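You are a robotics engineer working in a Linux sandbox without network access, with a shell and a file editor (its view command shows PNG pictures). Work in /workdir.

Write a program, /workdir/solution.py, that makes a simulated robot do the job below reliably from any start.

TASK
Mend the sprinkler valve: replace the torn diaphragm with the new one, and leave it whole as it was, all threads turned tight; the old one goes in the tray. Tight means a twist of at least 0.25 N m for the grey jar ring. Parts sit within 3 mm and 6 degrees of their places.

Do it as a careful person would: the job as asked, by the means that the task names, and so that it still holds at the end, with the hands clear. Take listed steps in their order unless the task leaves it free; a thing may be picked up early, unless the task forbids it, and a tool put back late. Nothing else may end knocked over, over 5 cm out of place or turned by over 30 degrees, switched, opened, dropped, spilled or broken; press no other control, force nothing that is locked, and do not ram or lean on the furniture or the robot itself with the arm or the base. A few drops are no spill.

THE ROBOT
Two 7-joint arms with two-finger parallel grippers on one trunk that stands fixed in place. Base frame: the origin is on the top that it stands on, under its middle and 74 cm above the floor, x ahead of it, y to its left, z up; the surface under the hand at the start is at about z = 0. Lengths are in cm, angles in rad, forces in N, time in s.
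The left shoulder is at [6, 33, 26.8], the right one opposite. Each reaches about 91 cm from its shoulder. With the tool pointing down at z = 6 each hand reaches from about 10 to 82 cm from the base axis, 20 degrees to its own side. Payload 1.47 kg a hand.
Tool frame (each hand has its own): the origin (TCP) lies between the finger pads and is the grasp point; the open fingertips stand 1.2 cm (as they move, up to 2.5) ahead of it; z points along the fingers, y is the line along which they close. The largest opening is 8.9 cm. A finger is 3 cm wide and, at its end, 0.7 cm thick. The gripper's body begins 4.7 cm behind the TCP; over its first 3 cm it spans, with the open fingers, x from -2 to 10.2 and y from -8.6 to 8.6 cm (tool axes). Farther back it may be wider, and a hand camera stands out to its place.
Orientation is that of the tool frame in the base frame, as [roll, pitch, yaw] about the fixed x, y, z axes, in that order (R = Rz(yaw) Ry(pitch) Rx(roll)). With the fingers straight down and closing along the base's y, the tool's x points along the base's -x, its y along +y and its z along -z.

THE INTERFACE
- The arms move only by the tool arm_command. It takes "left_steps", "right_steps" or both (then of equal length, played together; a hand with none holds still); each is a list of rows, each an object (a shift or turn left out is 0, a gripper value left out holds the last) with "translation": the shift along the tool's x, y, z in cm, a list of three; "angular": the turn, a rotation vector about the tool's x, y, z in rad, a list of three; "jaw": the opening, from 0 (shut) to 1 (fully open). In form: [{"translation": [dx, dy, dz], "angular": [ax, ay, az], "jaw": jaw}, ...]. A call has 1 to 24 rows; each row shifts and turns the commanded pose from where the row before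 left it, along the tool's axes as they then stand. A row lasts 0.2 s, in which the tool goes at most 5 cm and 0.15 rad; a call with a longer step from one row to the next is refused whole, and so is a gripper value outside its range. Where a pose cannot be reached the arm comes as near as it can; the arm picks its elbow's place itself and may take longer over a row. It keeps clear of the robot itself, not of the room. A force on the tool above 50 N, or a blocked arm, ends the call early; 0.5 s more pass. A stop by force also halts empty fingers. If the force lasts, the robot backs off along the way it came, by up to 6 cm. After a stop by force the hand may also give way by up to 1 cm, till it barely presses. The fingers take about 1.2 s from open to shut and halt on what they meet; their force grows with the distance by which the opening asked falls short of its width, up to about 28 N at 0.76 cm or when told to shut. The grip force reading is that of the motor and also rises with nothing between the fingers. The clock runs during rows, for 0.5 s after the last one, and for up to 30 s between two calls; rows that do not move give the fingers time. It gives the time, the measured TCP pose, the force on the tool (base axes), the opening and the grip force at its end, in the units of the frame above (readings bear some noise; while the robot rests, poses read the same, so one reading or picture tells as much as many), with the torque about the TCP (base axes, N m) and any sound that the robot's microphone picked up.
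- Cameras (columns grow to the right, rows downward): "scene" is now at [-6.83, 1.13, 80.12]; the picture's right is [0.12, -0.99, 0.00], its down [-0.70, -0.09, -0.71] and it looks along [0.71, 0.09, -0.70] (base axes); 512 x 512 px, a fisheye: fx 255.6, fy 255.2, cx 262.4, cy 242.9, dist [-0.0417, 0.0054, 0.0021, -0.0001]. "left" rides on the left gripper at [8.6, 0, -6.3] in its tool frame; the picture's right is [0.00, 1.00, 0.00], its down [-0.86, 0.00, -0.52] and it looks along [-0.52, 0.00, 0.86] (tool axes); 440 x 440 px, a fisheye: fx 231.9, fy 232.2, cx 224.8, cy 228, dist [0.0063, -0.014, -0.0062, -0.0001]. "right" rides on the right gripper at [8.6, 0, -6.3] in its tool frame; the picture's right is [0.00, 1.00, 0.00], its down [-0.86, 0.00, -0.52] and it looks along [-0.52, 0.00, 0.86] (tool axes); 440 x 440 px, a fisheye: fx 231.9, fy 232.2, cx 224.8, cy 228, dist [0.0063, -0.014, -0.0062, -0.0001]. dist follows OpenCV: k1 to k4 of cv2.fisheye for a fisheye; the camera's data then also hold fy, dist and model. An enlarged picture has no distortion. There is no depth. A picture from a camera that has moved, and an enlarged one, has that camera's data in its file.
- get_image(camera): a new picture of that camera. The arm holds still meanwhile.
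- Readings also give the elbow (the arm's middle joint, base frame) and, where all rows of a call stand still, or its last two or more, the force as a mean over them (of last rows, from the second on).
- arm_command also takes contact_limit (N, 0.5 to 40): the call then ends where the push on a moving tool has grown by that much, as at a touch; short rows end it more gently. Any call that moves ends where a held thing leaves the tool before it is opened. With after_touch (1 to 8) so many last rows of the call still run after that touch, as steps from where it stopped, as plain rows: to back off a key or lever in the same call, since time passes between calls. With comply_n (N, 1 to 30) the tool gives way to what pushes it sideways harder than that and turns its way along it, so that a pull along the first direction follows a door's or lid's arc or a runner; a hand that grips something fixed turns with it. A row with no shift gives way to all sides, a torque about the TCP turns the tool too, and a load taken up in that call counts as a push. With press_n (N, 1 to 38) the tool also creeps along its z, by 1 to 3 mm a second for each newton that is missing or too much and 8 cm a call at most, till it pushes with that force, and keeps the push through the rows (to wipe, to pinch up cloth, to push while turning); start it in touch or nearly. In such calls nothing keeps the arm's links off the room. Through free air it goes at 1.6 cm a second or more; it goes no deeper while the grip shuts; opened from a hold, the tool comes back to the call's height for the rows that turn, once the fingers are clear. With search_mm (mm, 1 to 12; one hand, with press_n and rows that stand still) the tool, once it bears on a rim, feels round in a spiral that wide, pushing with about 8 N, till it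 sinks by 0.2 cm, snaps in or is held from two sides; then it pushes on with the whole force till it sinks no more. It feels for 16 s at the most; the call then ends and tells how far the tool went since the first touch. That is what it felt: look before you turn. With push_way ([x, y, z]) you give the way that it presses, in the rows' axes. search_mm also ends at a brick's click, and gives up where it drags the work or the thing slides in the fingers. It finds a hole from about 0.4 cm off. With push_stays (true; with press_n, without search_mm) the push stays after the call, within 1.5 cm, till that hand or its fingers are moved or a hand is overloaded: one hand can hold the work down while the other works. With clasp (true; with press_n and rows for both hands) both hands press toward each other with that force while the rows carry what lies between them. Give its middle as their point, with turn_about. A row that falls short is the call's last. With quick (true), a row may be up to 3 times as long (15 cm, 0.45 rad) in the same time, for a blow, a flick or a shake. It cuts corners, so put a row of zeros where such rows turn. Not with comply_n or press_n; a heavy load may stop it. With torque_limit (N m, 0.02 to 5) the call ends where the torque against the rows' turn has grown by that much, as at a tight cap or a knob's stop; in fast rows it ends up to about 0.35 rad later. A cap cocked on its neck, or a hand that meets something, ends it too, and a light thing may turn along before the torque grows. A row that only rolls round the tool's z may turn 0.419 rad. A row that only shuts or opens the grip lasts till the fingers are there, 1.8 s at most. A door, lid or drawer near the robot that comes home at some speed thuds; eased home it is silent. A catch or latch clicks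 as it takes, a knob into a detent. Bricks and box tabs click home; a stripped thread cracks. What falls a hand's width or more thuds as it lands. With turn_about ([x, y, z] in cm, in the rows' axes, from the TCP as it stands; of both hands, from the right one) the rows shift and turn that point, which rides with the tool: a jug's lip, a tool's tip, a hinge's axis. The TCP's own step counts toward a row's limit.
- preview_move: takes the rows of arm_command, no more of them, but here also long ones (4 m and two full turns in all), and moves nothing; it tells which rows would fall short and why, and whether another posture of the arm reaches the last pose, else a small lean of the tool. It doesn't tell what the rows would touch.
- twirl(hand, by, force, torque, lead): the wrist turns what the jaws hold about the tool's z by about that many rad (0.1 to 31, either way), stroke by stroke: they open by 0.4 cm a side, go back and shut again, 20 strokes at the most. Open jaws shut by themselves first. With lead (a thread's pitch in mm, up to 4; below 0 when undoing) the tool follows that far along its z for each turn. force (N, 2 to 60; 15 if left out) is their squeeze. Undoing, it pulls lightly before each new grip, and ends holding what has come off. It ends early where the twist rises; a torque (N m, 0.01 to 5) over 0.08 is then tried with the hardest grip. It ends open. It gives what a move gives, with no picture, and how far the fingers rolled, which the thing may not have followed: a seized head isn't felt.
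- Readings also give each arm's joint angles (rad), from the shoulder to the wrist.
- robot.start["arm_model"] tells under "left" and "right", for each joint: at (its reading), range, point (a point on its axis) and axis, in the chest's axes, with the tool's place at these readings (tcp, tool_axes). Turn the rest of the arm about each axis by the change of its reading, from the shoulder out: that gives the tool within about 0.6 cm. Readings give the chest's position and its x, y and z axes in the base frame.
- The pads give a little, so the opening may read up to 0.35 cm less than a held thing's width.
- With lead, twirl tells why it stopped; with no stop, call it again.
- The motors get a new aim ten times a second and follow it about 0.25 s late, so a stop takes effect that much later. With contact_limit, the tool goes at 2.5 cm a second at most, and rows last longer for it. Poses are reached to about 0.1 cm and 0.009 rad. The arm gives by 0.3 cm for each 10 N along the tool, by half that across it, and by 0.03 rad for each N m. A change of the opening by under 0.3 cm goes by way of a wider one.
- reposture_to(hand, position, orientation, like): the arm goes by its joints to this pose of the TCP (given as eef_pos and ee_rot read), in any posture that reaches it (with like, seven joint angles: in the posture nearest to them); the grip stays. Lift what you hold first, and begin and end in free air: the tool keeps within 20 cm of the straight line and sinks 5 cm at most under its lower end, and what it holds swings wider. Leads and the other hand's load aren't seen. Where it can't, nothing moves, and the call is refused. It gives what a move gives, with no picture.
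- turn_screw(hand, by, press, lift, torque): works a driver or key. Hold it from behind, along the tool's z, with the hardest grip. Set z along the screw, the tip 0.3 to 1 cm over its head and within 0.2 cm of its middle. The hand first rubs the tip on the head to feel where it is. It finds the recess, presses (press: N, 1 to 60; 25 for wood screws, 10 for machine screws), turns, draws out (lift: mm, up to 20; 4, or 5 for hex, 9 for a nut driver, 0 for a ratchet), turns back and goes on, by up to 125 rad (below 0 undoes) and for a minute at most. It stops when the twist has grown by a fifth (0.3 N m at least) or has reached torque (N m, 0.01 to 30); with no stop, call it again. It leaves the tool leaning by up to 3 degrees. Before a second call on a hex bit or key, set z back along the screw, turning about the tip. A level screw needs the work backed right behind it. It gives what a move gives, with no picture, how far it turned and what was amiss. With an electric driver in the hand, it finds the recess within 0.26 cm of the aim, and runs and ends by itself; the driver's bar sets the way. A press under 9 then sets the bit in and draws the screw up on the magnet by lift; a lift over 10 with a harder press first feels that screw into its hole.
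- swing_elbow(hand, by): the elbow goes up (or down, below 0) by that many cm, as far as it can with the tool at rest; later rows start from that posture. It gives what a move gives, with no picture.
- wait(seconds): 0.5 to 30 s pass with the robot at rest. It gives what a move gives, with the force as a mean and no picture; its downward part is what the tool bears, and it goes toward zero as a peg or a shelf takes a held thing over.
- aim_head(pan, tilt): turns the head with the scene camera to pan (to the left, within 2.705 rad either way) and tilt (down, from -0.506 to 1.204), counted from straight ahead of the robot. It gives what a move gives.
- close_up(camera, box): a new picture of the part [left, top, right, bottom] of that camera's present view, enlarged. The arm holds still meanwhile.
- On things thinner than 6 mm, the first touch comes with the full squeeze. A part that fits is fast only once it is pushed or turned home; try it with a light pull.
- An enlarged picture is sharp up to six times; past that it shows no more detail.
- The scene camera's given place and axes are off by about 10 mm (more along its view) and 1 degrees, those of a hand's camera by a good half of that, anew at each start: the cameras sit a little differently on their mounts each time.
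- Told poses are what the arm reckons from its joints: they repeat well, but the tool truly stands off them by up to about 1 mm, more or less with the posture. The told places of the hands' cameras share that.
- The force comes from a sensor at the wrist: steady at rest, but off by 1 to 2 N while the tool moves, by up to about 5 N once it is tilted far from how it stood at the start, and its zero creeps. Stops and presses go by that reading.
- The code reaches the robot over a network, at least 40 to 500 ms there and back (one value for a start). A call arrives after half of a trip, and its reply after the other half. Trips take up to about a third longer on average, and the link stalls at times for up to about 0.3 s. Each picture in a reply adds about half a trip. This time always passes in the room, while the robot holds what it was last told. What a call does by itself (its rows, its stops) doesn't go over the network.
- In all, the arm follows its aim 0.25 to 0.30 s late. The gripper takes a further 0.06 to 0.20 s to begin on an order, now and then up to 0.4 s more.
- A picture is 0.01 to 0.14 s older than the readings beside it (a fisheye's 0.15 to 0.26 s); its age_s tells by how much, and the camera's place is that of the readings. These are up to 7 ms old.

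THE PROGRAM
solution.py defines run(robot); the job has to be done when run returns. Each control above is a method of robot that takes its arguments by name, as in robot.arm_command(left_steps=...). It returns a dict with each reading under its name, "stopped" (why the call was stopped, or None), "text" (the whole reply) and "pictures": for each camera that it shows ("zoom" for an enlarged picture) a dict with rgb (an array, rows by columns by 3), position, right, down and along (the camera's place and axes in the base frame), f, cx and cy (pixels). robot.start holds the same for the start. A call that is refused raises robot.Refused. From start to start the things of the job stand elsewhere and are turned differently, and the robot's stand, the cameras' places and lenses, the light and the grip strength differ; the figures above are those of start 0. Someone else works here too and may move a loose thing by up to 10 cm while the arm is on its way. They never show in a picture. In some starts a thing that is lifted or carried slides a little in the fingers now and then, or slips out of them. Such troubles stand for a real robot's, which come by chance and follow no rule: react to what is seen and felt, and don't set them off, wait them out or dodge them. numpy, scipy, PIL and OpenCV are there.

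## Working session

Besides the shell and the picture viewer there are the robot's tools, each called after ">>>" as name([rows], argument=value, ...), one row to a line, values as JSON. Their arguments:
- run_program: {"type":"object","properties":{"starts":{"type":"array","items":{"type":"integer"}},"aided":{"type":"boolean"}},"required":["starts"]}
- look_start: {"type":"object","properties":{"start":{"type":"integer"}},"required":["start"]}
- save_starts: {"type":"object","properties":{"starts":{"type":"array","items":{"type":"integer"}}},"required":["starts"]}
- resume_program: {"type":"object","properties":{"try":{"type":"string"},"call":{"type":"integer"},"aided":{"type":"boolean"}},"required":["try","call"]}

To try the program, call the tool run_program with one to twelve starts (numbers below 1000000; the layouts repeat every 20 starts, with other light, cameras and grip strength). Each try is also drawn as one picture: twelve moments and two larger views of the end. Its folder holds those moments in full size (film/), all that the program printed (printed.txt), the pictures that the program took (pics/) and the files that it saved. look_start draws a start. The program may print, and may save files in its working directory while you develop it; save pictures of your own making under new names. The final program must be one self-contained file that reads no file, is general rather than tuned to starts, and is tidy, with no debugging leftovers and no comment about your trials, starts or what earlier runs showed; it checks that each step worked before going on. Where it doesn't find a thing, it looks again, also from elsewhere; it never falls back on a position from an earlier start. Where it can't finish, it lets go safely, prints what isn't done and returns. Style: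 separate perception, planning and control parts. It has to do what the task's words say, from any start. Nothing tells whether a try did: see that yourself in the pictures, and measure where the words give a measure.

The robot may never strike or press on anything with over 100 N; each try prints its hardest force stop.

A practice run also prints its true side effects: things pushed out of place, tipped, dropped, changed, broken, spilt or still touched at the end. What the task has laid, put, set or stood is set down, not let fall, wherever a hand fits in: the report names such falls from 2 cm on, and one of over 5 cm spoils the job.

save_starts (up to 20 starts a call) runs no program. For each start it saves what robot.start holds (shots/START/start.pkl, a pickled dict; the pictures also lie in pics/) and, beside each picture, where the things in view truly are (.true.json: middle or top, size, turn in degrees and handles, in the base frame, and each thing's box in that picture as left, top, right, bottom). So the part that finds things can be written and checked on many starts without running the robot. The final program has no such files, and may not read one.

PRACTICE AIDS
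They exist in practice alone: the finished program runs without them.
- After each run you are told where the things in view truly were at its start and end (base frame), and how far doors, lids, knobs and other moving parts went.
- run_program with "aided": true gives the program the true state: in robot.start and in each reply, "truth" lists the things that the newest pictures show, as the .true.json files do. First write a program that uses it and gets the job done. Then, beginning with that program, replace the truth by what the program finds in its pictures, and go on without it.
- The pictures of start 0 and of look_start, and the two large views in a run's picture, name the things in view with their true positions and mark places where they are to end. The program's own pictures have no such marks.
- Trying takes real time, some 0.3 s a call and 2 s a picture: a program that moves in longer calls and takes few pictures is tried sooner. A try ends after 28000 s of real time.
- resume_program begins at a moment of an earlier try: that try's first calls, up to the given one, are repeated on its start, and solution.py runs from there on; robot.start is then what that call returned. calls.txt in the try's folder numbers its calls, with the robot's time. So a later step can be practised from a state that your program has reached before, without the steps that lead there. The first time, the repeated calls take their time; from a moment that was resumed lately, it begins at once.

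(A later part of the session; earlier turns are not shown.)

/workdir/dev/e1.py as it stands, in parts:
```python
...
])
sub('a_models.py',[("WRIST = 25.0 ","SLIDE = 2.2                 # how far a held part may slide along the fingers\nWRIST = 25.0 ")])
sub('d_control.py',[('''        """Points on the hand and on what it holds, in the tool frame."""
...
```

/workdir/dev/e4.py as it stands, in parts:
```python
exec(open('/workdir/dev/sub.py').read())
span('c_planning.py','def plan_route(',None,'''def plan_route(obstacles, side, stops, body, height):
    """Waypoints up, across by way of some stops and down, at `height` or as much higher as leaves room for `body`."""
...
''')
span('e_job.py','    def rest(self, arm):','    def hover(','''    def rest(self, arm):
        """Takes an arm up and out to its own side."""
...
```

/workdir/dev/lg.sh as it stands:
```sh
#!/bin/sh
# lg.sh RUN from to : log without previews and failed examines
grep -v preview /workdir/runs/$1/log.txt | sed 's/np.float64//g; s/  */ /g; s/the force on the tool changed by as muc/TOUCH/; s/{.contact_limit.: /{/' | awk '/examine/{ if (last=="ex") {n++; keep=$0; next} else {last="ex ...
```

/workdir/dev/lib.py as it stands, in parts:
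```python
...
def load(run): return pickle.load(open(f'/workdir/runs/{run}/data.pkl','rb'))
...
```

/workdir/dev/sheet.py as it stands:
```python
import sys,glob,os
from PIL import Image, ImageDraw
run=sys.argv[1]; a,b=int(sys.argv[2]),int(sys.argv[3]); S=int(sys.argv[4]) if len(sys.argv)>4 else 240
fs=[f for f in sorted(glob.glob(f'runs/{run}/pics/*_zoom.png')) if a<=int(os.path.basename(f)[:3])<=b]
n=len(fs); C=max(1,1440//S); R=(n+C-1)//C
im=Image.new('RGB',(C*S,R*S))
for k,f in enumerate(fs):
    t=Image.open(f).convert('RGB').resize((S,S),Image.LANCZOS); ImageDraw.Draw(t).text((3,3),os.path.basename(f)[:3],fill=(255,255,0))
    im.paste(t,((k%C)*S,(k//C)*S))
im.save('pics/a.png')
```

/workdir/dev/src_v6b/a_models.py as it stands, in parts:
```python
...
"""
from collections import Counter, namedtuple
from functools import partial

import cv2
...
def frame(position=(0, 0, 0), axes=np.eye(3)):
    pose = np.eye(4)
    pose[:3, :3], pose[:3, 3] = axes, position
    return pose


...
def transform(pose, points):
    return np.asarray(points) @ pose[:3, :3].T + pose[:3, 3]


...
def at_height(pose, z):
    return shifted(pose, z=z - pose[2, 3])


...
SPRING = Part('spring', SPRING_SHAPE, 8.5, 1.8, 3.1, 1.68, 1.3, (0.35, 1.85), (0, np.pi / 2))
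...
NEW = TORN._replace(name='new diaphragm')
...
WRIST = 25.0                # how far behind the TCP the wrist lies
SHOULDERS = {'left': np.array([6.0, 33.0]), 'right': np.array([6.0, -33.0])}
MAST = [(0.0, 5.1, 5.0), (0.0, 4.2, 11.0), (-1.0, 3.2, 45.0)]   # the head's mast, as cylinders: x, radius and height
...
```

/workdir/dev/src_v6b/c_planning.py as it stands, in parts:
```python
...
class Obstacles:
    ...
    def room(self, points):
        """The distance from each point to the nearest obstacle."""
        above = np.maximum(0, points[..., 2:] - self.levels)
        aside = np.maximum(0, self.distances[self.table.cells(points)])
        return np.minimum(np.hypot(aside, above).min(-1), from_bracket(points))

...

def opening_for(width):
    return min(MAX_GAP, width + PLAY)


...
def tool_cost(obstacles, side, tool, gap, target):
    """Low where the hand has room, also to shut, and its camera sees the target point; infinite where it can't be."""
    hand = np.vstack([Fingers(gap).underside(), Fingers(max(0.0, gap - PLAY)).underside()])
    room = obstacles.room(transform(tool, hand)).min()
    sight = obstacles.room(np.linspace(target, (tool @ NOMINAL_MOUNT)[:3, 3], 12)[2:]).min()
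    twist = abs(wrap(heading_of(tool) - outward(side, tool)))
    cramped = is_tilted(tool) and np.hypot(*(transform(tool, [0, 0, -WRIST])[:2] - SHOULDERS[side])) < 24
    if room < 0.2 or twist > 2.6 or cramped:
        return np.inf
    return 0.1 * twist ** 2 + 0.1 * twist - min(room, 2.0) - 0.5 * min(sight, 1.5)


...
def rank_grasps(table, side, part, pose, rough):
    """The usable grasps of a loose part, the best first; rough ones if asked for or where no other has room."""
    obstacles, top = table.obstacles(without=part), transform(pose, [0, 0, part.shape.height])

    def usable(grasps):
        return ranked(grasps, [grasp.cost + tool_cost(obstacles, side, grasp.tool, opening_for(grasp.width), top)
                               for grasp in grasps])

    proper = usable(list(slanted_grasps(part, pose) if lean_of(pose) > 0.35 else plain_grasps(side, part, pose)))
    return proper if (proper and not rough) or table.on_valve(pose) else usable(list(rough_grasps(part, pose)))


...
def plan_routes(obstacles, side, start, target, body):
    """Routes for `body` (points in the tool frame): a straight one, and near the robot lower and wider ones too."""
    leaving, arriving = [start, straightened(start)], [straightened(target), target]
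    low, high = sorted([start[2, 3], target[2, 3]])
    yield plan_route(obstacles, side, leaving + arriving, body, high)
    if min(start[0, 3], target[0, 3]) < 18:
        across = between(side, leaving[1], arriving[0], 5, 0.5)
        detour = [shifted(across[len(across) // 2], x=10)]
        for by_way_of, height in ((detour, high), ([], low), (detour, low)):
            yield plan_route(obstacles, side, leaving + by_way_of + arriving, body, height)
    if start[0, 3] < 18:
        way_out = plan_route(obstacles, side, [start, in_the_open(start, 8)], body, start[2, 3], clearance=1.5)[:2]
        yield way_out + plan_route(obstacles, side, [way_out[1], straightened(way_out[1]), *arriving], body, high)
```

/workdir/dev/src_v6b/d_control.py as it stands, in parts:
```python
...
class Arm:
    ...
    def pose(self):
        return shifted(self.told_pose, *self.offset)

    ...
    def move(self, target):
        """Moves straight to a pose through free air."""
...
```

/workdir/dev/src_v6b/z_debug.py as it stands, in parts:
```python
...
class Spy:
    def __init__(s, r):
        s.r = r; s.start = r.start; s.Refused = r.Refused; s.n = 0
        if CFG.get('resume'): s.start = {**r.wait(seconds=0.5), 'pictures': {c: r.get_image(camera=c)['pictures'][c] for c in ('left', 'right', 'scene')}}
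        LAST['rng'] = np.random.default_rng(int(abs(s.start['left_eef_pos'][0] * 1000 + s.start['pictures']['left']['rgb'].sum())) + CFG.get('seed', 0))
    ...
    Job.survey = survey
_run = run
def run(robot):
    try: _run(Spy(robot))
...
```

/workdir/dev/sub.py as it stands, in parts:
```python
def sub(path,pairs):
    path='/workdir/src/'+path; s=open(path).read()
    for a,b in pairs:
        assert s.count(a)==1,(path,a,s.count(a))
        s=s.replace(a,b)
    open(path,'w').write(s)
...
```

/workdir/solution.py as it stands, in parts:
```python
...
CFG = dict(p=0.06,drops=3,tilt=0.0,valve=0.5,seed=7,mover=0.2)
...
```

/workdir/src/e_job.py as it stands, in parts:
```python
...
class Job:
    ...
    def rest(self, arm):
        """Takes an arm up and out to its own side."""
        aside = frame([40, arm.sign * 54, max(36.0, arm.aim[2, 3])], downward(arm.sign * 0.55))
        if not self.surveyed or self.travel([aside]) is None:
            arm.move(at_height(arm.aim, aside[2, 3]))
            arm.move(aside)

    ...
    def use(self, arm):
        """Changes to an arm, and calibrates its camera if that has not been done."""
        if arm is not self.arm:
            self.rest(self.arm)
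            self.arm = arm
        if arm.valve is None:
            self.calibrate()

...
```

```bash
cd /workdir && python - <<'E'
exec(open('dev/sub.py').read())
sub('a_models.py',[("from collections import Counter, namedtuple\n","from collections import Counter, namedtuple\nfrom contextlib import suppress\n"),
("SHOULDERS = {","EASY_REACH = 66.0           # how far from its shoulder a hand can still be raised and turned freely\nSHOULDERS = {")])
sub('c_planning.py',[('''def opening_for(width):''','''def is_far(side, pose):
    return np.hypot(*(pose[:2, 3] - SHOULDERS[side])) > EASY_REACH


def opening_for(width):'''),
('''    obstacles, top = table.obstacles(without=part), transform(pose, [0, 0, part.shape.height])
''','''    if is_far(side, pose) and not rough:
        return []
    obstacles, top = table.obstacles(without=part), transform(pose, [0, 0, part.shape.height])
'''),
("    if start[0, 3] < 18:\n        way_out","    if start[0, 3] < 18 or is_far(side, start):\n        way_out"),
('''"""Routes for `body` (points in the tool frame): a straight one, and near the robot lower and wider ones too."""''',
'''"""Routes for `body` (points in the tool frame): a straight one, and others where the arm is short of room."""''')])
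sub('e_job.py',[('''            arm.move(at_height(arm.aim, aside[2, 3]))
''','''            with suppress(FellShort):
                arm.move(at_height(arm.aim, aside[2, 3]))
''')])
E
sh dev/lg.sh 048_start338 1 400 170 | awk '/inject drop of bonnet/{f=1} f' | grep -v "examine\|\.\.\. .* more\|wide\|fused" | grep -n "bonnet\|!!\|tray\|TOUCH\|kind" | cut -c1-170 | head -70
```

```text
1:NOTE inject drop of bonnet at [28.49 8.8 20.22] tilt 0
3: !! set_down Dropped the bonnet slipped out of the fingers
4:#176 t303.2 search bonnet
5: #182 sight bonnet NO 0.36 [27.9 10.46 8.24] d [ 0.42 -0.46 -0.11] lean 1 TRUE [31.2, -10.3, 1.9] foot -2.2 tilt 105
7:#249 t409.2 take spring [27.48 10.91 8.5 ] width 1.68 kind 0
9: kind 0 gap 1.68 tilt 0.0 twist 0.04 elbow [2.61, 38.0, 55.91]
12: #262 t432.9 left {2.5} [35.07, 8.12, 3.1] F [0.2, -0.3, 1.3] gap 1.68 TOUCH
17:#271 t447.4 take torn diaphragm [27.48 10.91 7.1 ] width 1.20 kind 0
19: kind 0 gap 1.19 tilt -0.0 twist 0.0 elbow [2.41, 37.61, 56.01]
21:#275 t453.7 find_tray
25: #288 t476.1 left {2.5} [24.94, -14.99, 4.83] F [0.1, -0.9, 1.7] gap 1.19 TOUCH
29:#292 t480.6 check_tray
30:#292 t480.6 find_tray
36:#308 t502.7 take new diaphragm [11.13 -2.38 0. ] width 1.20 kind 0
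38: kind 0 gap 1.19 tilt -0.0 twist 1.0 elbow [7.0, 27.39, 55.99]
44: #335 t541.1 left {2.5} [27.54, 11.05, 12.16] F [-0.2, 0.0, 0.8] gap 1.19 TOUCH
52:#350 t564.7 take spring [35.05 8.01 0. ] width 1.68 kind 0
54: kind 0 gap 1.68 tilt -0.0 twist -2.11 elbow [11.2, 25.59, 55.21]
60: #368 t594.9 left {2.5} [27.61, 10.97, 11.38] F [0.0, 0.0, 1.4] gap 1.68 TOUCH
64:#372 t599.2 pick_up bonnet
65: #379 sight bonnet OK 0.69 [30.34 -7.75 2.72] d [ 0.09 -0.01 0.13] lean 105 yaw -71 TRUE [31.2, -10.3, 1.9] foot -2.2 tilt 105
66: #383 sight bonnet OK 0.65 [30.37 -7.72 2.77] d [0.08 0.06 0.18] lean 105 yaw -71 TRUE [31.2, -10.3, 1.9] foot -2.2 tilt 105
67:#383 t616.6 take bonnet [30.23 -7.77 2.6 ] width 6.24 kind 2
68: #386 sight bonnet OK 0.58 [30.32 -7.73 2.73] d [0.09 0.04 0.13] lean 104 yaw -71 TRUE [31.2, -10.3, 1.9] foot -2.1 tilt 105
69: kind 2 gap 6.07 tilt 12.0 twist 1.82 elbow [14.99, 19.21, 51.6]
71: #394 held bonnet askew 0.57 [ 40.27 -13.15 8.82] d [-0.11 -0.08 0.17] lean 101 yaw -173 TRUE [37.5, -13.3, 8.1] foot 4.3 tilt 101
72: #397 t640.6 left {2.5} [37.64, -13.11, 3.55] F [0.1, 0.2, 1.2] gap 5.91 TOUCH
75: #401 sight bonnet NO 0.23 [ 39.11 -11.86 0. ] d [-1.24 1.29 0. ] lean 0 TRUE [37.0, -11.7, 1.9] foot -1.8 tilt 105
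76:#401 t645.0 search bonnet
77:#413 t662.1 pick_up bonnet
78: #421 sight bonnet OK 0.75 [ 39.56 -10.72 2.7 ] d [ 0.06 -0.02 0.11] lean 105 yaw -156 TRUE [37.0, -11.7, 1.9] foot -1.8 tilt 105
79: #425 sight bonnet OK 0.68 [ 39.54 -10.72 2.74] d [-0. 0.01 0.15] lean 105 yaw -156 TRUE [37.0, -11.7, 1.9] foot -1.8 tilt 105
80:#425 t685.5 take bonnet [ 39.5 -10.74 2.6 ] width 4.84 kind 1
81: #428 sight bonnet OK 0.57 [ 39.43 -10.75 2.42] d [-0.07 -0. -0.17] lean 104 yaw -156 TRUE [37.0, -11.7, 1.9] foot -1.8 tilt 105
82: kind 1 gap 4.79 tilt 44.0 twist 2.37 elbow [15.2, 13.81, 47.58]
85: #439 held bonnet askew 0.65 [ 38.06 -15.17 7.5 ] d [ 0.01 -0. -0.02] lean 32 yaw 109 TRUE [37.6, -13.7, 9.9] foot 5.8 tilt 32
87: #442 t715.9 left {2.5} [38.23, -15.23, 2.79] F [0.0, -0.5, 1.6] gap 4.79 TOUCH
90: #446 sight bonnet NO 0.47 [ 38.66 -16.22 0. ] d [ 0.65 -1.34 0. ] lean 0 TRUE [38.7, -16.2, 2.9] foot 0.0 tilt 0
91:#446 t720.5 search bonnet
92: !! search Trouble the bonnet was not found
93: !! set_down Trouble the bonnet was not found
94:#574 t805.1 search bonnet
95:#589 t829.4 pick_up bonnet
96: #595 sight bonnet OK 0.8 [ 38.71 -16.32 0. ] d [0.02 0.01 0. ] lean 0 TRUE [38.7, -16.2, 2.9] foot 0.0 tilt 0
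97: #599 sight bonnet OK 0.62 [ 38.68 -16.3 0. ] d [-0.03 0.01 0. ] lean 0 TRUE [38.7, -16.2, 2.9] foot 0.0 tilt 0
98:#599 t847.5 take bonnet [ 38.68 -16.3 0. ] width 2.44 kind 0
99: #602 sight bonnet OK 0.58 [ 38.68 -16.3 0. ] d [ 0. -0. 0.] lean 0 TRUE [38.7, -16.2, 2.9] foot 0.0 tilt 0
100: kind 0 gap 2.44 tilt 0.0 twist 0.11 elbow [20.2, 17.08, 47.59]
102: #610 held bonnet askew 0.83 [27.56 10.97 13.91] d [ 0.06 -0.02 -0.08] lean 1 TRUE [27.6, 11.1, 16.7] foot 13.8 tilt 0
103: #614 held bonnet slid 0.86 [27.5 10.9 9.51] d [0. 0. 0.] lean 1 TRUE [27.5, 11.0, 12.3] foot 9.4 tilt 0
106: #617 t876.3 left {2.5} [27.56, 11.01, 13.88] F [-0.4, -0.5, 1.6] gap 2.44 TOUCH
109: #621 sight bonnet OK 0.88 [27.5 10.84 8.39] d [ 0.02 -0.07 0.04] lean 0 TRUE [27.5, 11.0, 11.2] foot 8.3 tilt 0
116:#652 t930.9 take jar ring [16.06 6.87 0. ] width 5.80 kind 0
118: kind 0 gap 5.84 tilt 0.0 twist -2.03 elbow [6.31, 31.98, 56.61]
124: #670 t962.6 left {2.5} [27.48, 11.09, 11.38] F [-0.4, -0.6, 1.1] gap 5.78 TOUCH
134:#721 t1074.6 check_tray
135:#721 t1074.6 find_tray
```

```bash
cd /workdir && sed 's/np.float64//g; s/  */ /g; s/left hand would fall short//; s/TRUE.*//' runs/048_start338/log.txt | awk '/#446 t720/{f=1} /#589 t829/{f=0} f' | grep -v preview | cut -c1-150 | head -40;  sed 's/  */ /g; s/left hand would fall short//' runs/048_start338/log.txt | awk '/#446 t720/{f=1} /#589 t829/{f=0} f' | grep preview | cut -c1-130 | awk 'NR%8==1' | head
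```

```text
#446 t720.5 search bonnet
 #542 wide [14. -5.09] 1
 #543 examine [23.63 1.85 1.6 ] [0.3 0.34 0.32 0.32 0.38 0.3 0.27] [25.49 3.86 4.92] lean 83 yaw -0 
 #548 wide [14. 10.91] 5
 #549 examine [22.8 20.11 0. ] [0.34 0.3 0.29 0.29 0.37 0.37 0.27] [26.89 19.9 2. ] lean 124 yaw 132 
 #550 examine [23.43 13.84 1.6 ] [0.3 0.41 0.6 0.49 0.53 0.45 0.73] [27.78 11.46 6.06] lean 156 yaw 59 
 #555 examine [25.46 15.4 1.6 ] [0.39 0.5 0.43 0.37 0.65 0.42 0.41] [27.02 12.53 4.37] lean 80 yaw 83 
 #556 examine [23.53 7.85 1.6 ] [0. 0.44 0.6 0. 0.56 0.58 0.74] [25.66 9.97 5.59] lean 138 yaw -154 
 #557 examine [23.33 19.84 1.6 ] [0.31 0.34 0.28 0.35 0.34 0.45 0.29] [27.25 18.26 4.16] lean 116 yaw 0 
 #558 examine [23.63 1.85 1.6 ] [0.32 0.56 0.31 0.34 0.29 0.41 0.35] [27.29 4.39 4.04] lean 105 yaw -98 
 #563 wide [36. 26.91] 2
 #564 examine [31.33 19.98 1.6 ] [0.32 0.41 0.37 0.37 0.35 0.43 0.38] [27.05 21.27 2.65] lean 125 yaw 0 
 #565 examine [31.43 13.98 1.6 ] [0.44 0.37 0.37 0.43 0.44 0.35 0.44] [29.14 12.5 4.55] lean 166 yaw -113 
 #572 wide [14. 26.91] 2
 #573 examine [22.6 17.91 0. ] [0.3 0.42 0.3 0.32 0.35 0.34 0.36] [26.1 14.89 2.66] lean 101 yaw -0 
 #574 examine [23.33 19.84 1.6 ] [0.29 0.35 0.38 0.3 0.32 0.33 0.29] [26.6 18.65 4.9 ] lean 174 yaw -24 
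 !! search Trouble the bonnet was not found
 !! set_down Trouble the bonnet was not found
#574 t805.1 search bonnet
 #583 wide [ 38.02 -14.88] 2
 #584 examine [ 37.76 -15.23 0. ] [0.85 0.4 0.46 0.6 0.39 0.36 0.48] [ 38.72 -16.35 2.91] lean 0 
 #589 examine [ 38.72 -16.35 0. ] [0.79 0.34 0.41 0.45 0.35 0.41 0.42] [ 38.65 -16.3 2.94] lean 0 
 fused 0.78 [ 38.71 -16.31 2.81] lean 0
 fused 0.77 [ 38.71 -16.31 2.81] lean 0
 #448 preview : row 2 (row 2: the arm is stretched; short by 8.2 cm and 0.0 rad; another posture of the arm reaches th
 #456 preview : row 2 (row 2: the arm is stretched; short by 8.2 cm and 0.0 rad; another posture of the arm reaches th
 #464 preview : row 2 (row 2: the arm is stretched; short by 8.2 cm and 0.0 rad; another posture of the arm reaches th
 #472 preview : row 2 (row 2: the arm is stretched; short by 8.2 cm and 0.0 rad; another posture of the arm reaches th
 #480 preview : row 2 (row 2: the arm is stretched; short by 8.2 cm and 0.0 rad; another posture of the arm reaches th
 #488 preview : row 2 (row 2: the arm is stretched; short by 8.2 cm and 0.0 rad; another posture of the arm reaches th
 #496 preview : row 2, 3, 4 (row 2: the arm is stretched; short by 7.5 cm and 0.0 rad; another posture of the arm reac
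 #504 preview : row 2, 3, 4 (row 2: the arm is stretched; short by 4.2 cm and 0.0 rad; another posture of the arm reac
 #512 preview : row 2 (row 2: the arm is stretched; short by 8.2 cm and 0.0 rad; another posture of the arm reaches th
 #520 preview : row 2 (row 2: the arm is stretched; short by 8.2 cm and 0.0 rad; another posture of the arm reaches th
```

```bash
cd /workdir && python - <<'E'
exec(open('dev/sub.py').read())
sub('c_planning.py',[('''def is_far(side, pose):
    return np.hypot(*(pose[:2, 3] - SHOULDERS[side])) > EASY_REACH
''','''def from_shoulder(side, point):
    return np.hypot(*(point[:2] - SHOULDERS[side]))


def wrist_of(tool):
    return transform(tool, [0, 0, -WRIST])
'''),
("np.hypot(*(transform(tool, [0, 0, -WRIST])[:2] - SHOULDERS[side])) < 24","from_shoulder(side, wrist_of(tool)) < 24"),
("    if is_far(side, pose) and not rough:","    if from_shoulder(side, pose[:3, 3]) > EASY_REACH and not rough:"),
("    if min(start[0, 3], target[0, 3]) < 18:\n","    awkward = start[0, 3] < 18 or from_shoulder(side, wrist_of(start)) > EASY_REACH\n    if awkward or target[0, 3] < 18:\n"),
("    if start[0, 3] < 18 or is_far(side, start):\n","    if awkward:\n")])
sub('a_models.py',[("# how far from its shoulder a hand can still be raised and turned freely","# how far from its shoulder a wrist can still be raised and turned freely")])
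E
sed -n '/^def plan_routes/,$p' src/c_planning.py; grep -n "#44[0-7]" runs/048_start338/log.txt | cut -c1-80; sed -n 425,450p runs/048_start338/calls.txt | tr '\n' ';'; echo; sed -n 370,392p runs/048_start322/calls.txt | tr '\n' ';'; grep -n "t499.5\|t520.8\|t541.2" runs/048_start322/log.txt | cut -c1-60; grep -n " 5[24][01]\.[0-9] s" runs/048_start322/calls.txt
```

```text
def plan_routes(obstacles, side, start, target, body):
    """Routes for `body` (points in the tool frame): a straight one, and others where the arm is short of room."""
    leaving, arriving = [start, straightened(start)], [straightened(target), target]
    low, high = sorted([start[2, 3], target[2, 3]])
    yield plan_route(obstacles, side, leaving + arriving, body, high)
    awkward = start[0, 3] < 18 or from_shoulder(side, wrist_of(start)) > EASY_REACH
    if awkward or target[0, 3] < 18:
        across = between(side, leaving[1], arriving[0], 5, 0.5)
        detour = [shifted(across[len(across) // 2], x=10)]
        for by_way_of, height in ((detour, high), ([], low), (detour, low)):
            yield plan_route(obstacles, side, leaving + by_way_of + arriving, body, height)
    if awkward:
        way_out = plan_route(obstacles, side, [start, in_the_open(start, 8)], body, start[2, 3], clearance=1.5)[:2]
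        yield way_out + plan_route(obstacles, side, [way_out[1], straightened(way_out[1]), *arriving], body, high)


176:  #442 NOTE low elbow [22.8, 9.32, 33.19] [38.23, -15.23, 2.79] [-3.135, 0.5
177:  #442 t715.9 left {'contact_limit': 2.5} [38.23, -15.23, 2.79] F [0.0, -0.5
178:#442 t715.9 release
180:  #446 sight bonnet NO 0.47 [ 38.66 -16.22   0.  ] d [ 0.65 -1.34  0.  ] lea
181:#446 t720.5 search bonnet
425 685.8 s close_up;426 688.3 s arm_command;427 690.0 s wait;428 690.3 s close_up;429 692.2 s arm_command;430 693.4 s arm_command;431 693.9 s preview_move;432 695.6 s arm_command;433 697.8 s arm_command;434 701.0 s arm_command;435 702.8 s arm_command;436 704.4 s swing_elbow;437 706.1 s arm_command;438 707.7 s wait;439 708.1 s close_up;440 709.8 s arm_command;441 713.5 s arm_command;442 715.9 s arm_command;443 717.4 s arm_command;444 718.9 s arm_command;445 720.5 s wait;446 720.8 s close_up;447 722.7 s arm_command;448 723.1 s preview_move;449 723.5 s preview_move;450 723.9 s preview_move;
370 501.1 s arm_command;371 502.9 s arm_command;372 503.8 s arm_command;373 505.2 s wait;374 505.3 s close_up;375 506.7 s arm_command;376 508.7 s arm_command;377 510.1 s wait;378 510.2 s close_up;379 511.7 s arm_command;380 513.1 s wait;381 517.3 s arm_command;382 518.5 s arm_command;383 519.4 s arm_command;384 520.8 s wait;385 520.9 s close_up;386 522.9 s arm_command;387 523.1 s preview_move;388 524.1 s arm_command;389 529.4 s arm_command;390 530.3 s swing_elbow;391 531.2 s swing_elbow;392 532.6 s arm_command;158:#368 t499.5 insert
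167:#385 t520.8 pick_up bonnet
180:  #406 t541.2 left {} [50.61, -24.46, 29.42] F [-0.2, -0
182:#406 t541.2 pick_up bonnet
384:384 520.8 s wait
385:385 520.9 s close_up
406:406 541.2 s arm_command
```

```bash
cd /workdir && python - <<'E'
s=open('src/z_debug.py').read()
s=s.replace("if CFG.get('resume'): s.start","if CFG.get('resume') or CFG.get('restore'): s.start")
s=s.replace("_run = run\n","""if CFG.get('restore'):
    _work = Job.work
    def work(j):
        LAST['job'] = j; run_, loose, lost = CFG['restore']; t = j.table
        t.__dict__.update(pickle.loads([d for d in pickle.load(open(f'/workdir/runs/{run_}/data.pkl', 'rb')) if d['part'] == 'wide'][-1]['table']))
        t.inside = [NEW, SPRING]; t.loose = {globals()[k]: frame(p) for k, p in loose.items()}; t.lost = {globals()[k]: frame(p) for k, p in lost.items()}
        j.surveyed = j.binned = True
        j.use(j.arm); _work(j)
    Job.work = work
_run = run
""")
open('src/z_debug.py','w').write(s)
E
sh dev/build.sh "restore=('048_start322',dict(RING=(36.2,5.9,0),BONNET=(49.9,-24.4,0),TORN=(17.4,-6.9,0.4)),{})"
```

```text
2079 solution.py
```

>>> resume_program(try="048_start322", call=406, aided=true)

```text
start 322: the program ran to its end; ended at 1249 s after 483 calls; force stops 0; side effects: zv worn was dropped, not set down; picture: runs/049_start322/film.png
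truly, at the start (base frame, cm): new diaphragm middle [8.5, 6.4, 1.6], turned 159.0 degrees; green valve bonnet middle [27.5, 16.0, 11.1], turned -90.0 degrees; grey jar ring middle [27.5, 16.0, 8.7], turned -90.0 degrees; scrap tray top [17.5, -6.9, 0.4], turned 148.0 degrees; valve leaflet middle [46.4, 21.7, 13.3], turned -80.0 degrees; orange grommet middle [33.0, -20.0, 1.9], turned -90.0 degrees; saddle washer middle [27.5, -20.0, 1.7], turned -90.0 degrees; washer board middle [27.5, -20.0, 0.8], turned -90.0 degrees; saddle bolt middle [33.5, -27.5, 1.5], turned -90.0 degrees; tray middle [17.5, -6.9, 1.2], turned 148.0 degrees; saddle washer middle [22.0, -20.0, 1.7], turned -90.0 degrees
truly, at the end (base frame, cm): green valve bonnet middle [27.5, 16.0, 11.1], turned -108.0 degrees; grey jar ring middle [27.5, 16.0, 8.7], turned -113.0 degrees; torn diaphragm middle [17.4, -6.9, 2.0], turned -123.0 degrees; scrap tray top [17.5, -6.9, 0.4], turned 148.0 degrees; saddle leaflet middle [56.0, -49.2, 13.3], turned -90.0 degrees; drilled pipe middle [37.6, -49.0, 2.5], turned -90.0 degrees; pipe rest middle [37.5, -49.0, 1.1], turned -90.0 degrees; saddle bolt middle [33.5, -33.0, 1.5], turned -90.0 degrees; saddle outlet middle [22.5, -68.0, 2.2], turned -90.0 degrees; valve leaflet middle [46.4, 21.7, 13.3], turned -80.0 degrees; saddle bolt middle [33.5, -27.5, 1.5], turned -90.0 degrees
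put in the bonnet: the bonnet slipped out of the fingers
put in the jar ring: the right arm fell short
put in the jar ring: the jar ring slipped out of the fingers
The valve is mended and the torn diaphragm is in the tray.
```

```bash
cd /workdir && sh dev/lg.sh 049_start322 1 200 190 | grep -v "examine\|\.\.\. .* more\|fused" | sed 's/ foot .*//' | head -75
```

```text
#1 t544.3 calibrate
 #2 NOTE low elbow [24.29, 12.09, 37.51] [50.62, -24.46, 29.38] [3.138, 0.279, 1.569]
 left [27.65 15.94 -0. ] [-0. -0.08 1.54] offset [ 0.13 -0.06 -0. ] told [ 8.62 0. -6.37]
#31 t581.8 pick_up bonnet
#34 t587.0 calibrate
 right [27.46 16.06 -0. ] [-0.5 0.47 0.4 ] offset [-0.07 0.04 -0. ] told [ 8.63 0.01 -6.22]
 #68 sight bonnet OK 0.68 [ 49.78 -24.4 0. ] d [-0.12 -0. 0. ] lean 0 TRUE [49.8, -24.4, 2.9]
 #72 sight bonnet OK 0.65 [ 49.76 -24.41 0. ] d [-0.03 -0. 0. ] lean 0 TRUE [49.8, -24.4, 2.9]
#72 t636.7 take bonnet [ 49.76 -24.41 0. ] width 2.44 kind 0
 #75 sight bonnet OK 0.64 [ 49.83 -24.41 0. ] d [ 0.07 -0. 0. ] lean 0 TRUE [49.9, -24.4, 2.9]
 kind 0 gap 2.44 tilt 0.0 twist 1.12 elbow [18.01, -33.51, 53.99]
#77 t642.6 insert
 #80 t647.7 right {} [35.58, 1.8, 22.74] F [-2.1, 1.5, -0.5] gap 0.0 the held thing left the tool; the commanded pose is now the measured one heard: thud
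 !! insert Dropped the bonnet slipped out of the fingers
#80 t647.7 search bonnet
 #86 wide [35.52 1.84] 4
#92 t660.1 pick_up bonnet
 #98 sight bonnet OK 0.8 [40.34 -7.21 0. ] d [-0.01 -0. 0. ] lean 0 TRUE [40.4, -7.2, 2.9]
 #102 sight bonnet OK 0.78 [40.39 -7.2 0. ] d [0.06 0.01 0. ] lean 0 TRUE [40.4, -7.2, 2.9]
#102 t673.4 take bonnet [40.39 -7.2 0. ] width 2.44 kind 0
 #105 sight bonnet OK 0.63 [40.37 -7.16 0. ] d [-0.03 0.04 0. ] lean 0 TRUE [40.4, -7.2, 2.9]
 kind 0 gap 2.44 tilt 0.0 twist -0.68 elbow [16.71, -30.0, 54.41]
#107 t679.2 insert
 #113 held bonnet askew 0.79 [27.44 16.08 13.98] d [ 0.04 0.03 -0.07] lean 0 TRUE [27.5, 16.0, 16.8]
 #117 held bonnet slid 0.76 [27.49 16.02 9.53] d [ 0. -0.01 0. ] lean 0 TRUE [27.5, 16.0, 12.3]
#118 t693.2 line_up [27.46 16.06 8.35]
 err [-0.01 0.02] z 9.47
 #120 t697.2 right {2.5} [27.51, 16.03, 13.76] F [0.0, -0.2, 0.5] gap 2.44 TOUCH
#120 t697.2 release
 tilt 1.0 twist -1.3 elbow [19.11, -23.4, 51.78]
 #124 sight bonnet OK 0.83 [27.41 16.1 8.35] d [-0.05 0.04 -0. ] lean 0 TRUE [27.5, 16.0, 11.2]
#124 t700.7 pick_up jar ring
 #130 sight jar ring NO 0.38 [35.5 6.08 -0. ] d [-0.7 0.18 -0. ] lean 0 TRUE [36.2, 5.9, 1.0]
#130 t710.5 search jar ring
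 #136 wide [36.2 5.9] 4
 #148 sight jar ring OK 0.69 [36.05 5.94 2.23] d [-0.07 0.04 0.2 ] lean 178 yaw 168 TRUE [36.2, 5.9, 1.0]
 #152 sight jar ring OK 0.7 [36.31 5.98 1.77] d [ 0.18 0.01 -0.3 ] lean 180 yaw 63 TRUE [36.2, 5.9, 1.0]
#152 t740.8 take jar ring [36.08 5.93 2.01] width 5.70 kind 1
 #155 sight jar ring OK 0.64 [36.29 6.02 1.78] d [ 0.22 0.1 -0.23] lean 180 yaw 85 TRUE [36.2, 6.0, 1.0]
 kind 1 gap 5.81 tilt 2.0 twist 1.72 elbow [30.5, -32.4, 43.7]
#157 t747.2 set_down [32.5 -4.5 0. ]
 #165 held jar ring askew 0.7 [33.04 -4.74 9.64] d [ 0.05 -0.03 -0.1 ] lean 147 yaw 156 TRUE [32.4, -4.5, 8.7]
 #168 t765.6 right {2.5} [34.06, -5.18, 3.92] F [-0.2, -0.9, 0.0] gap 5.77 TOUCH
#169 t766.9 set_down [16.5 7. 0. ]
 #177 held jar ring askew 0.49 [15.76 7.26 8.66] d [0.67 0.01 0.74] lean 152 yaw -21 TRUE [15.8, 7.2, 8.0]
 #180 t785.1 right {2.5} [15.17, 7.48, 4.18] F [-0.4, 0.6, 0.9] gap 5.77 TOUCH
#181 t786.3 set_down [35.5 -7.5 0. ]
 #190 held jar ring askew 0.63 [34.01 -6.31 8.87] d [-1.72 0.22 1.93] lean 165 yaw 129 TRUE [36.1, -8.1, 8.0]
#194 t811.0 set_down [16. 11. 0.]
 #202 held jar ring askew 0.49 [16.55 10.03 9.88] d [ 0.04 0. -0.01] lean 110 yaw 120 TRUE [15.9, 10.9, 12.5]
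#206 t832.4 set_down [32. -9.5 0. ]
 #214 held jar ring slid 0.41 [31.8 -9.42 9.09] d [0. 0.02 1.09] lean 110 yaw -1 TRUE [32.7, -9.3, 12.0]
#218 t853.7 set_down [39.5 -9. 0. ]
 #226 held jar ring slid 0.4 [39.44 -8.99 9.1 ] d [-0. 0.02 1.12] lean 110 yaw 7 TRUE [40.3, -8.8, 12.1]
#230 t871.5 set_down [29. -2.5 0. ]
 #238 held jar ring askew 0.58 [29.21 -3.02 9.39] d [-0.01 -0.03 0.6 ] lean 110 yaw 95 TRUE [29.0, -1.8, 12.1]
#242 t891.3 set_down [35. -1. 0.]
 #250 held jar ring askew 0.51 [34.73 -1.86 9.81] d [ 0.04 -0.02 -0. ] lean 110 yaw 76 TRUE [35.0, -0.7, 12.5]
 #253 NOTE low elbow [27.31, -52.0, 35.3] [34.34, -3.12, 6.34] [3.142, -0.956, 1.321]
#254 t909.2 set_down [43.5 -9. 0. ]
 #263 held jar ring askew 0.42 [43.27 -9.4 9.72] d [ 0.24 -0.01 0.42] lean 111 yaw 61 TRUE [43.6, -8.7, 12.5]
#267 t930.7 set_down [15.5 15. 0. ]
 #275 held jar ring askew 0.47 [15.55 14.19 9.76] d [-0.03 -0.07 0.04] lean 111 yaw 93 TRUE [15.4, 15.4, 12.4]
 #277 t946.7 right {5} [15.64, 12.63, 11.29] F [-2.0, -0.9, -1.4] gap 5.77 right hand out of reach, approached as far as the arm can: row 7 (row 7: joint 1 at its end (1 is at the shoulder);
 !! set_down FellShort the right arm fell short
#277 t946.7 set_down [32.5 -4.5 0. ]
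 #289 t958.3 right {} [32.51, -6.77, 16.43] F [0.0, -0.2, 0.0] gap 4.92 the held thing left the tool; the commanded pose is now the measured one heard: thud
 !! set_down Dropped the jar ring slipped out of the fingers
#289 t958.3 search jar ring
 #295 wide [32.44 -6.73] 2
#301 t971.5 pick_up jar ring
 #308 sight jar ring OK 0.54 [34.59 -5.83 2.18] d [-0.05 0.24 -0.1 ] lean 175 yaw -132 TRUE [34.4, -6.2, 1.0]
 #312 sight jar ring NO 0.41 [34.04 -5.5 2.19] d [-0.55 0.27 -0.03] lean 175 yaw -153 TRUE [34.4, -6.2, 1.0]
#312 t989.3 take jar ring [34.6 -5.78 2.22] width 5.70 kind 1
 #315 sight jar ring NO 0.4 [34.67 -4.1 2.27] d [0.07 1.67 0.05] lean 176 yaw -141 TRUE [34.7, -6.2, 1.0]
```

```bash
cd /workdir && sh dev/lg.sh 049_start322 1 400 190 | grep -v "examine\|\.\.\. .* more\|fused" | sed 's/ foot / f/' | sed -n '76,112p'; python dev/sheet.py 049_start322 560 800 180; ls runs/049_start322/pics | grep zoom.png | head -3
```

```text
 kind 1 gap 5.81 tilt -30.0 twist 0.72 elbow [7.79, -12.8, 48.6]
#317 t995.5 set_down [32.5 -4.5 0. ]
 #326 held jar ring askew 0.57 [33.17 -5.22 9.26] d [-0.14 0.03 0.18] lean 98 yaw 130 TRUE [32.4, -4.4, 9.1] f5.4 tilt 95
 #329 t1013.3 right {2.5} [33.5, -5.65, 4.51] F [-1.0, -0.8, -1.0] gap 5.81 TOUCH
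#329 t1013.3 release
 tilt 55.0 twist 2.44 elbow [24.31, -38.4, 49.7]
 #333 sight jar ring NO 0.27 [32.12 -5.04 0. ] d [-0.99 0.18 0. ] lean 0 TRUE [32.4, -4.7, 2.9] f-0.8 tilt 90
#333 t1017.0 search jar ring
 #341 wide [33.11 -5.22] 2
#347 t1034.8 pick_up jar ring
 #353 sight jar ring OK 0.74 [32.98 -5.43 2.9 ] d [ 0.06 -0.03 0.05] lean 90 yaw 130 TRUE [32.4, -4.7, 2.9] f-0.8 tilt 90
 #357 sight jar ring OK 0.82 [32.97 -5.44 2.96] d [-0.03 0.01 0.1 ] lean 90 yaw 130 TRUE [32.4, -4.7, 2.9] f-0.8 tilt 90
#357 t1051.7 take jar ring [33.04 -5.52 2.85] width 5.70 kind 1
 #360 sight jar ring OK 0.76 [33. -5.39 2.96] d [-0.04 0.13 0.11] lean 90 yaw 131 TRUE [32.4, -4.7, 2.9] f-0.9 tilt 90
 kind 1 gap 5.85 tilt 1.0 twist 1.82 elbow [6.51, -22.5, 54.6]
#362 t1058.2 set_down [32.5 -4.5 0. ]
 #369 held jar ring askew 0.75 [32.78 -5.07 8.32] d [ 0.12 -0.02 -0.1 ] lean 37 yaw 119 TRUE [32.5, -4.5, 9.1] f6.1 tilt 36
 #372 t1072.0 right {2.5} [32.95, -5.26, 3.54] F [-1.9, -0.4, -0.4] gap 5.85 TOUCH
#372 t1072.0 release
 tilt 55.0 twist 2.53 elbow [23.1, -38.11, 50.6]
 #376 sight jar ring NO 0.47 [32.43 -5.53 0. ] d [-0.29 -0.58 0. ] lean 0 TRUE [32.4, -5.5, 1.0] f0.0 tilt 0
#376 t1075.7 search jar ring
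 #384 wide [32.72 -4.95] 2
#390 t1093.5 pick_up jar ring
 #396 sight jar ring OK 0.75 [32.33 -5.47 0. ] d [-0.01 -0.04 0. ] lean 0 TRUE [32.4, -5.5, 1.0] f0.0 tilt 0
 #400 sight jar ring OK 0.69 [32.34 -5.46 0. ] d [0. 0.01 0. ] lean 0 TRUE [32.4, -5.5, 1.0] f0.0 tilt 0
#400 t1109.0 take jar ring [32.34 -5.46 0. ] width 5.80 kind 0
 #403 sight jar ring OK 0.59 [32.3 -5.45 0. ] d [-0.03 0.01 0. ] lean 0 TRUE [32.4, -5.5, 1.0] f0.0 tilt 0
 kind 0 gap 5.81 tilt 0.0 twist 0.71 elbow [5.61, -20.12, 53.6]
#405 t1115.6 insert
 #411 held jar ring askew 0.8 [27.51 16.03 17.3 ] d [ 0.04 0.01 -0.03] lean 1 TRUE [27.6, 16.0, 18.3] f17.3 tilt 0
 #415 held jar ring slid 0.76 [27.46 16.17 10.05] d [-0. -0. -0.01] lean 0 TRUE [27.5, 16.1, 11.0] f10.0 tilt 0
#416 t1130.7 line_up [27.46 16.06 8.45]
 err [0.04 0.02] z 10.04
 #418 t1134.4 right {2.5} [27.55, 15.98, 11.52] F [-0.2, -0.3, -0.4] gap 5.81 TOUCH
 #419 t1137.1 right {'press_n': 6, 'comply_n': 1} [27.54, 16.01, 10.94] F [-0.1, 0.0, 5.6] gap 5.81 
#419 t1137.1 release
467_zoom.png
472_zoom.png
479_zoom.png
```

```bash
cd /workdir && ls -la src dev | head -80 && wc -l src/*.py && cat dev/build.sh
```

```text
dev:
total 480
drwxr-xr-x 9 agent agent  4096 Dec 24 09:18 .
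drwxr-xr-x 9 agent agent  4096 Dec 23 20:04 ..
-rwxr-xr-x 1 agent agent   210 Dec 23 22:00 build.sh
-rw-r--r-- 1 agent agent   764 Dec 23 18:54 cal1.py
-rw-r--r-- 1 agent agent  1588 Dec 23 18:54 cal2.py
-rw-r--r-- 1 agent agent   812 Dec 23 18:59 cal3.py
-rw-r--r-- 1 agent agent  1546 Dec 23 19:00 cal4.py
-rw-r--r-- 1 agent agent  2273 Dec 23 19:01 cal5.py
-rw-r--r-- 1 agent agent  7274 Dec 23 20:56 coil.pkl
-rw-r--r-- 1 agent agent  4854 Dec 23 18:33 common.py
-rw-r--r-- 1 agent agent  2263 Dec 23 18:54 dims.py
-rw-r--r-- 1 agent agent  9356 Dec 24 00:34 e1.py
-rw-r--r-- 1 agent agent   666 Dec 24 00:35 e2.py
-rw-r--r-- 1 agent agent   760 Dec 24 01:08 e3.py
-rw-r--r-- 1 agent agent  4582 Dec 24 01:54 e4.py
-rw-r--r-- 1 agent agent  2396 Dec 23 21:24 exp_tumble.py
-rw-r--r-- 1 agent agent 86731 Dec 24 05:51 final_v5.py
-rw-r--r-- 1 agent agent 90236 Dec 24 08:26 final_v6.py
-rw-r--r-- 1 agent agent  2642 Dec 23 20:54 fitcoil.py
-rw-r--r-- 1 agent agent  1597 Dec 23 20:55 fitcoil2.py
-rw-r--r-- 1 agent agent  1725 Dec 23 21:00 fitlathe.py
-rw-r--r-- 1 agent agent   761 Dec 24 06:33 h1.py
-rwxr-xr-x 1 agent agent   438 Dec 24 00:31 lg.sh
-rw-r--r-- 1 agent agent   716 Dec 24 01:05 lib.py
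-rw-r--r-- 1 agent agent  1071 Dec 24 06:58 m2.py
-rw-r--r-- 1 agent agent   961 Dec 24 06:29 mast.py
-rw-r--r-- 1 agent agent   574 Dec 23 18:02 mont.py
-rw-r--r-- 1 agent agent   704 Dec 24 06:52 mounts.py
-rw-r--r-- 1 agent agent   757 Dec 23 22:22 odd.py
-rw-r--r-- 1 agent agent  1059 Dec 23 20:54 off.py
-rw-r--r-- 1 agent agent  1781 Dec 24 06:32 redo.py
-rw-r--r-- 1 agent agent   548 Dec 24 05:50 sheet.py
-rw-r--r-- 1 agent agent   324 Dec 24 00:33 slides.py
drwxr-xr-x 2 agent agent  4096 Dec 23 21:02 src_v1
drwxr-xr-x 2 agent agent  4096 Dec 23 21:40 src_v2
drwxr-xr-x 2 agent agent  4096 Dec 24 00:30 src_v3a
drwxr-xr-x 2 agent agent  4096 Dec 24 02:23 src_v4
drwxr-xr-x 2 agent agent  4096 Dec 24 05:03 src_v5
drwxr-xr-x 2 agent agent  4096 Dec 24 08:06 src_v6
drwxr-xr-x 2 agent agent  4096 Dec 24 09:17 src_v6b
-rw-r--r-- 1 agent agent   436 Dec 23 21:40 sub.py
-rw-r--r-- 1 agent agent  1925 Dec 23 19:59 t1.py
-rw-r--r-- 1 agent agent  1291 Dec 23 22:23 t10.py
-rw-r--r-- 1 agent agent   951 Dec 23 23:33 t11.py
-rw-r--r-- 1 agent agent   366 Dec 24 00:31 t12.py
-rw-r--r-- 1 agent agent  1491 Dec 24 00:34 t13.py
-rw-r--r-- 1 agent agent  1717 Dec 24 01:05 t14.py
-rw-r--r-- 1 agent agent   672 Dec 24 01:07 t15.py
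-rw-r--r-- 1 agent agent   652 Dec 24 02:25 t16.py
-rw-r--r-- 1 agent agent   653 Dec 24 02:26 t17.py
-rw-r--r-- 1 agent agent  1651 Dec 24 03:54 t18.py
-rw-r--r-- 1 agent agent  2375 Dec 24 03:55 t19.py
-rw-r--r-- 1 agent agent  1542 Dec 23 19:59 t2.py
-rw-r--r-- 1 agent agent   653 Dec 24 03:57 t20.py
-rw-r--r-- 1 agent agent  1751 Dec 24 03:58 t21.py
-rw-r--r-- 1 agent agent   404 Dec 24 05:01 t22.py
-rw-r--r-- 1 agent agent   666 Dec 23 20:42 t3.py
-rw-r--r-- 1 agent agent  1050 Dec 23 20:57 t4.py
-rw-r--r-- 1 agent agent   712 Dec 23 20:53 t5.py
-rw-r--r-- 1 agent agent   243 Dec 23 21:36 t6.py
-rw-r--r-- 1 agent agent  1889 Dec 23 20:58 t7.py
-rw-r--r-- 1 agent agent   582 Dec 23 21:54 t8.py
-rw-r--r-- 1 agent agent   906 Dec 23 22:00 t9.py
-rw-r--r-- 1 agent agent   788 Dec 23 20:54 unw.py
-rw-r--r-- 1 agent agent  5509 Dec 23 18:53 vis.py
-rw-r--r-- 1 agent agent   769 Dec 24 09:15 w1.py
-rw-r--r-- 1 agent agent  1028 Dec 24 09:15 w2.py
-rw-r--r-- 1 agent agent   906 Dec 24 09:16 w3.py
-rw-r--r-- 1 agent agent  1756 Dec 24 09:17 w4.py
-rw-r--r-- 1 agent agent  1545 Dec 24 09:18 w5.py
-rw-r--r-- 1 agent agent  1515 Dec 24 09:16 wides.py

src:
total 120
drwxr-xr-x 2 agent agent  4096 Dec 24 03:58 .
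drwxr-xr-x 9 agent agent  4096 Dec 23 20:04 ..
-rw-r--r-- 1 agent agent 13447 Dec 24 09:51 a_models.py
-rw-r--r-- 1 agent agent 21029 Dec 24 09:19 b_perception.py
   301 src/a_models.py
   403 src/b_perception.py
   385 src/c_planning.py
   221 src/d_control.py
   603 src/e_job.py
   166 src/z_debug.py
  2079 total
#!/bin/sh
cd /workdir; if [ "$1" = final ]; then cat src/[a-y]_*.py > solution.py; else cat src/[a-z]_*.py | sed "s/^#CFG/CFG = dict($1)/" > solution.py; fi; python -m py_compile solution.py; wc -l solution.py
```

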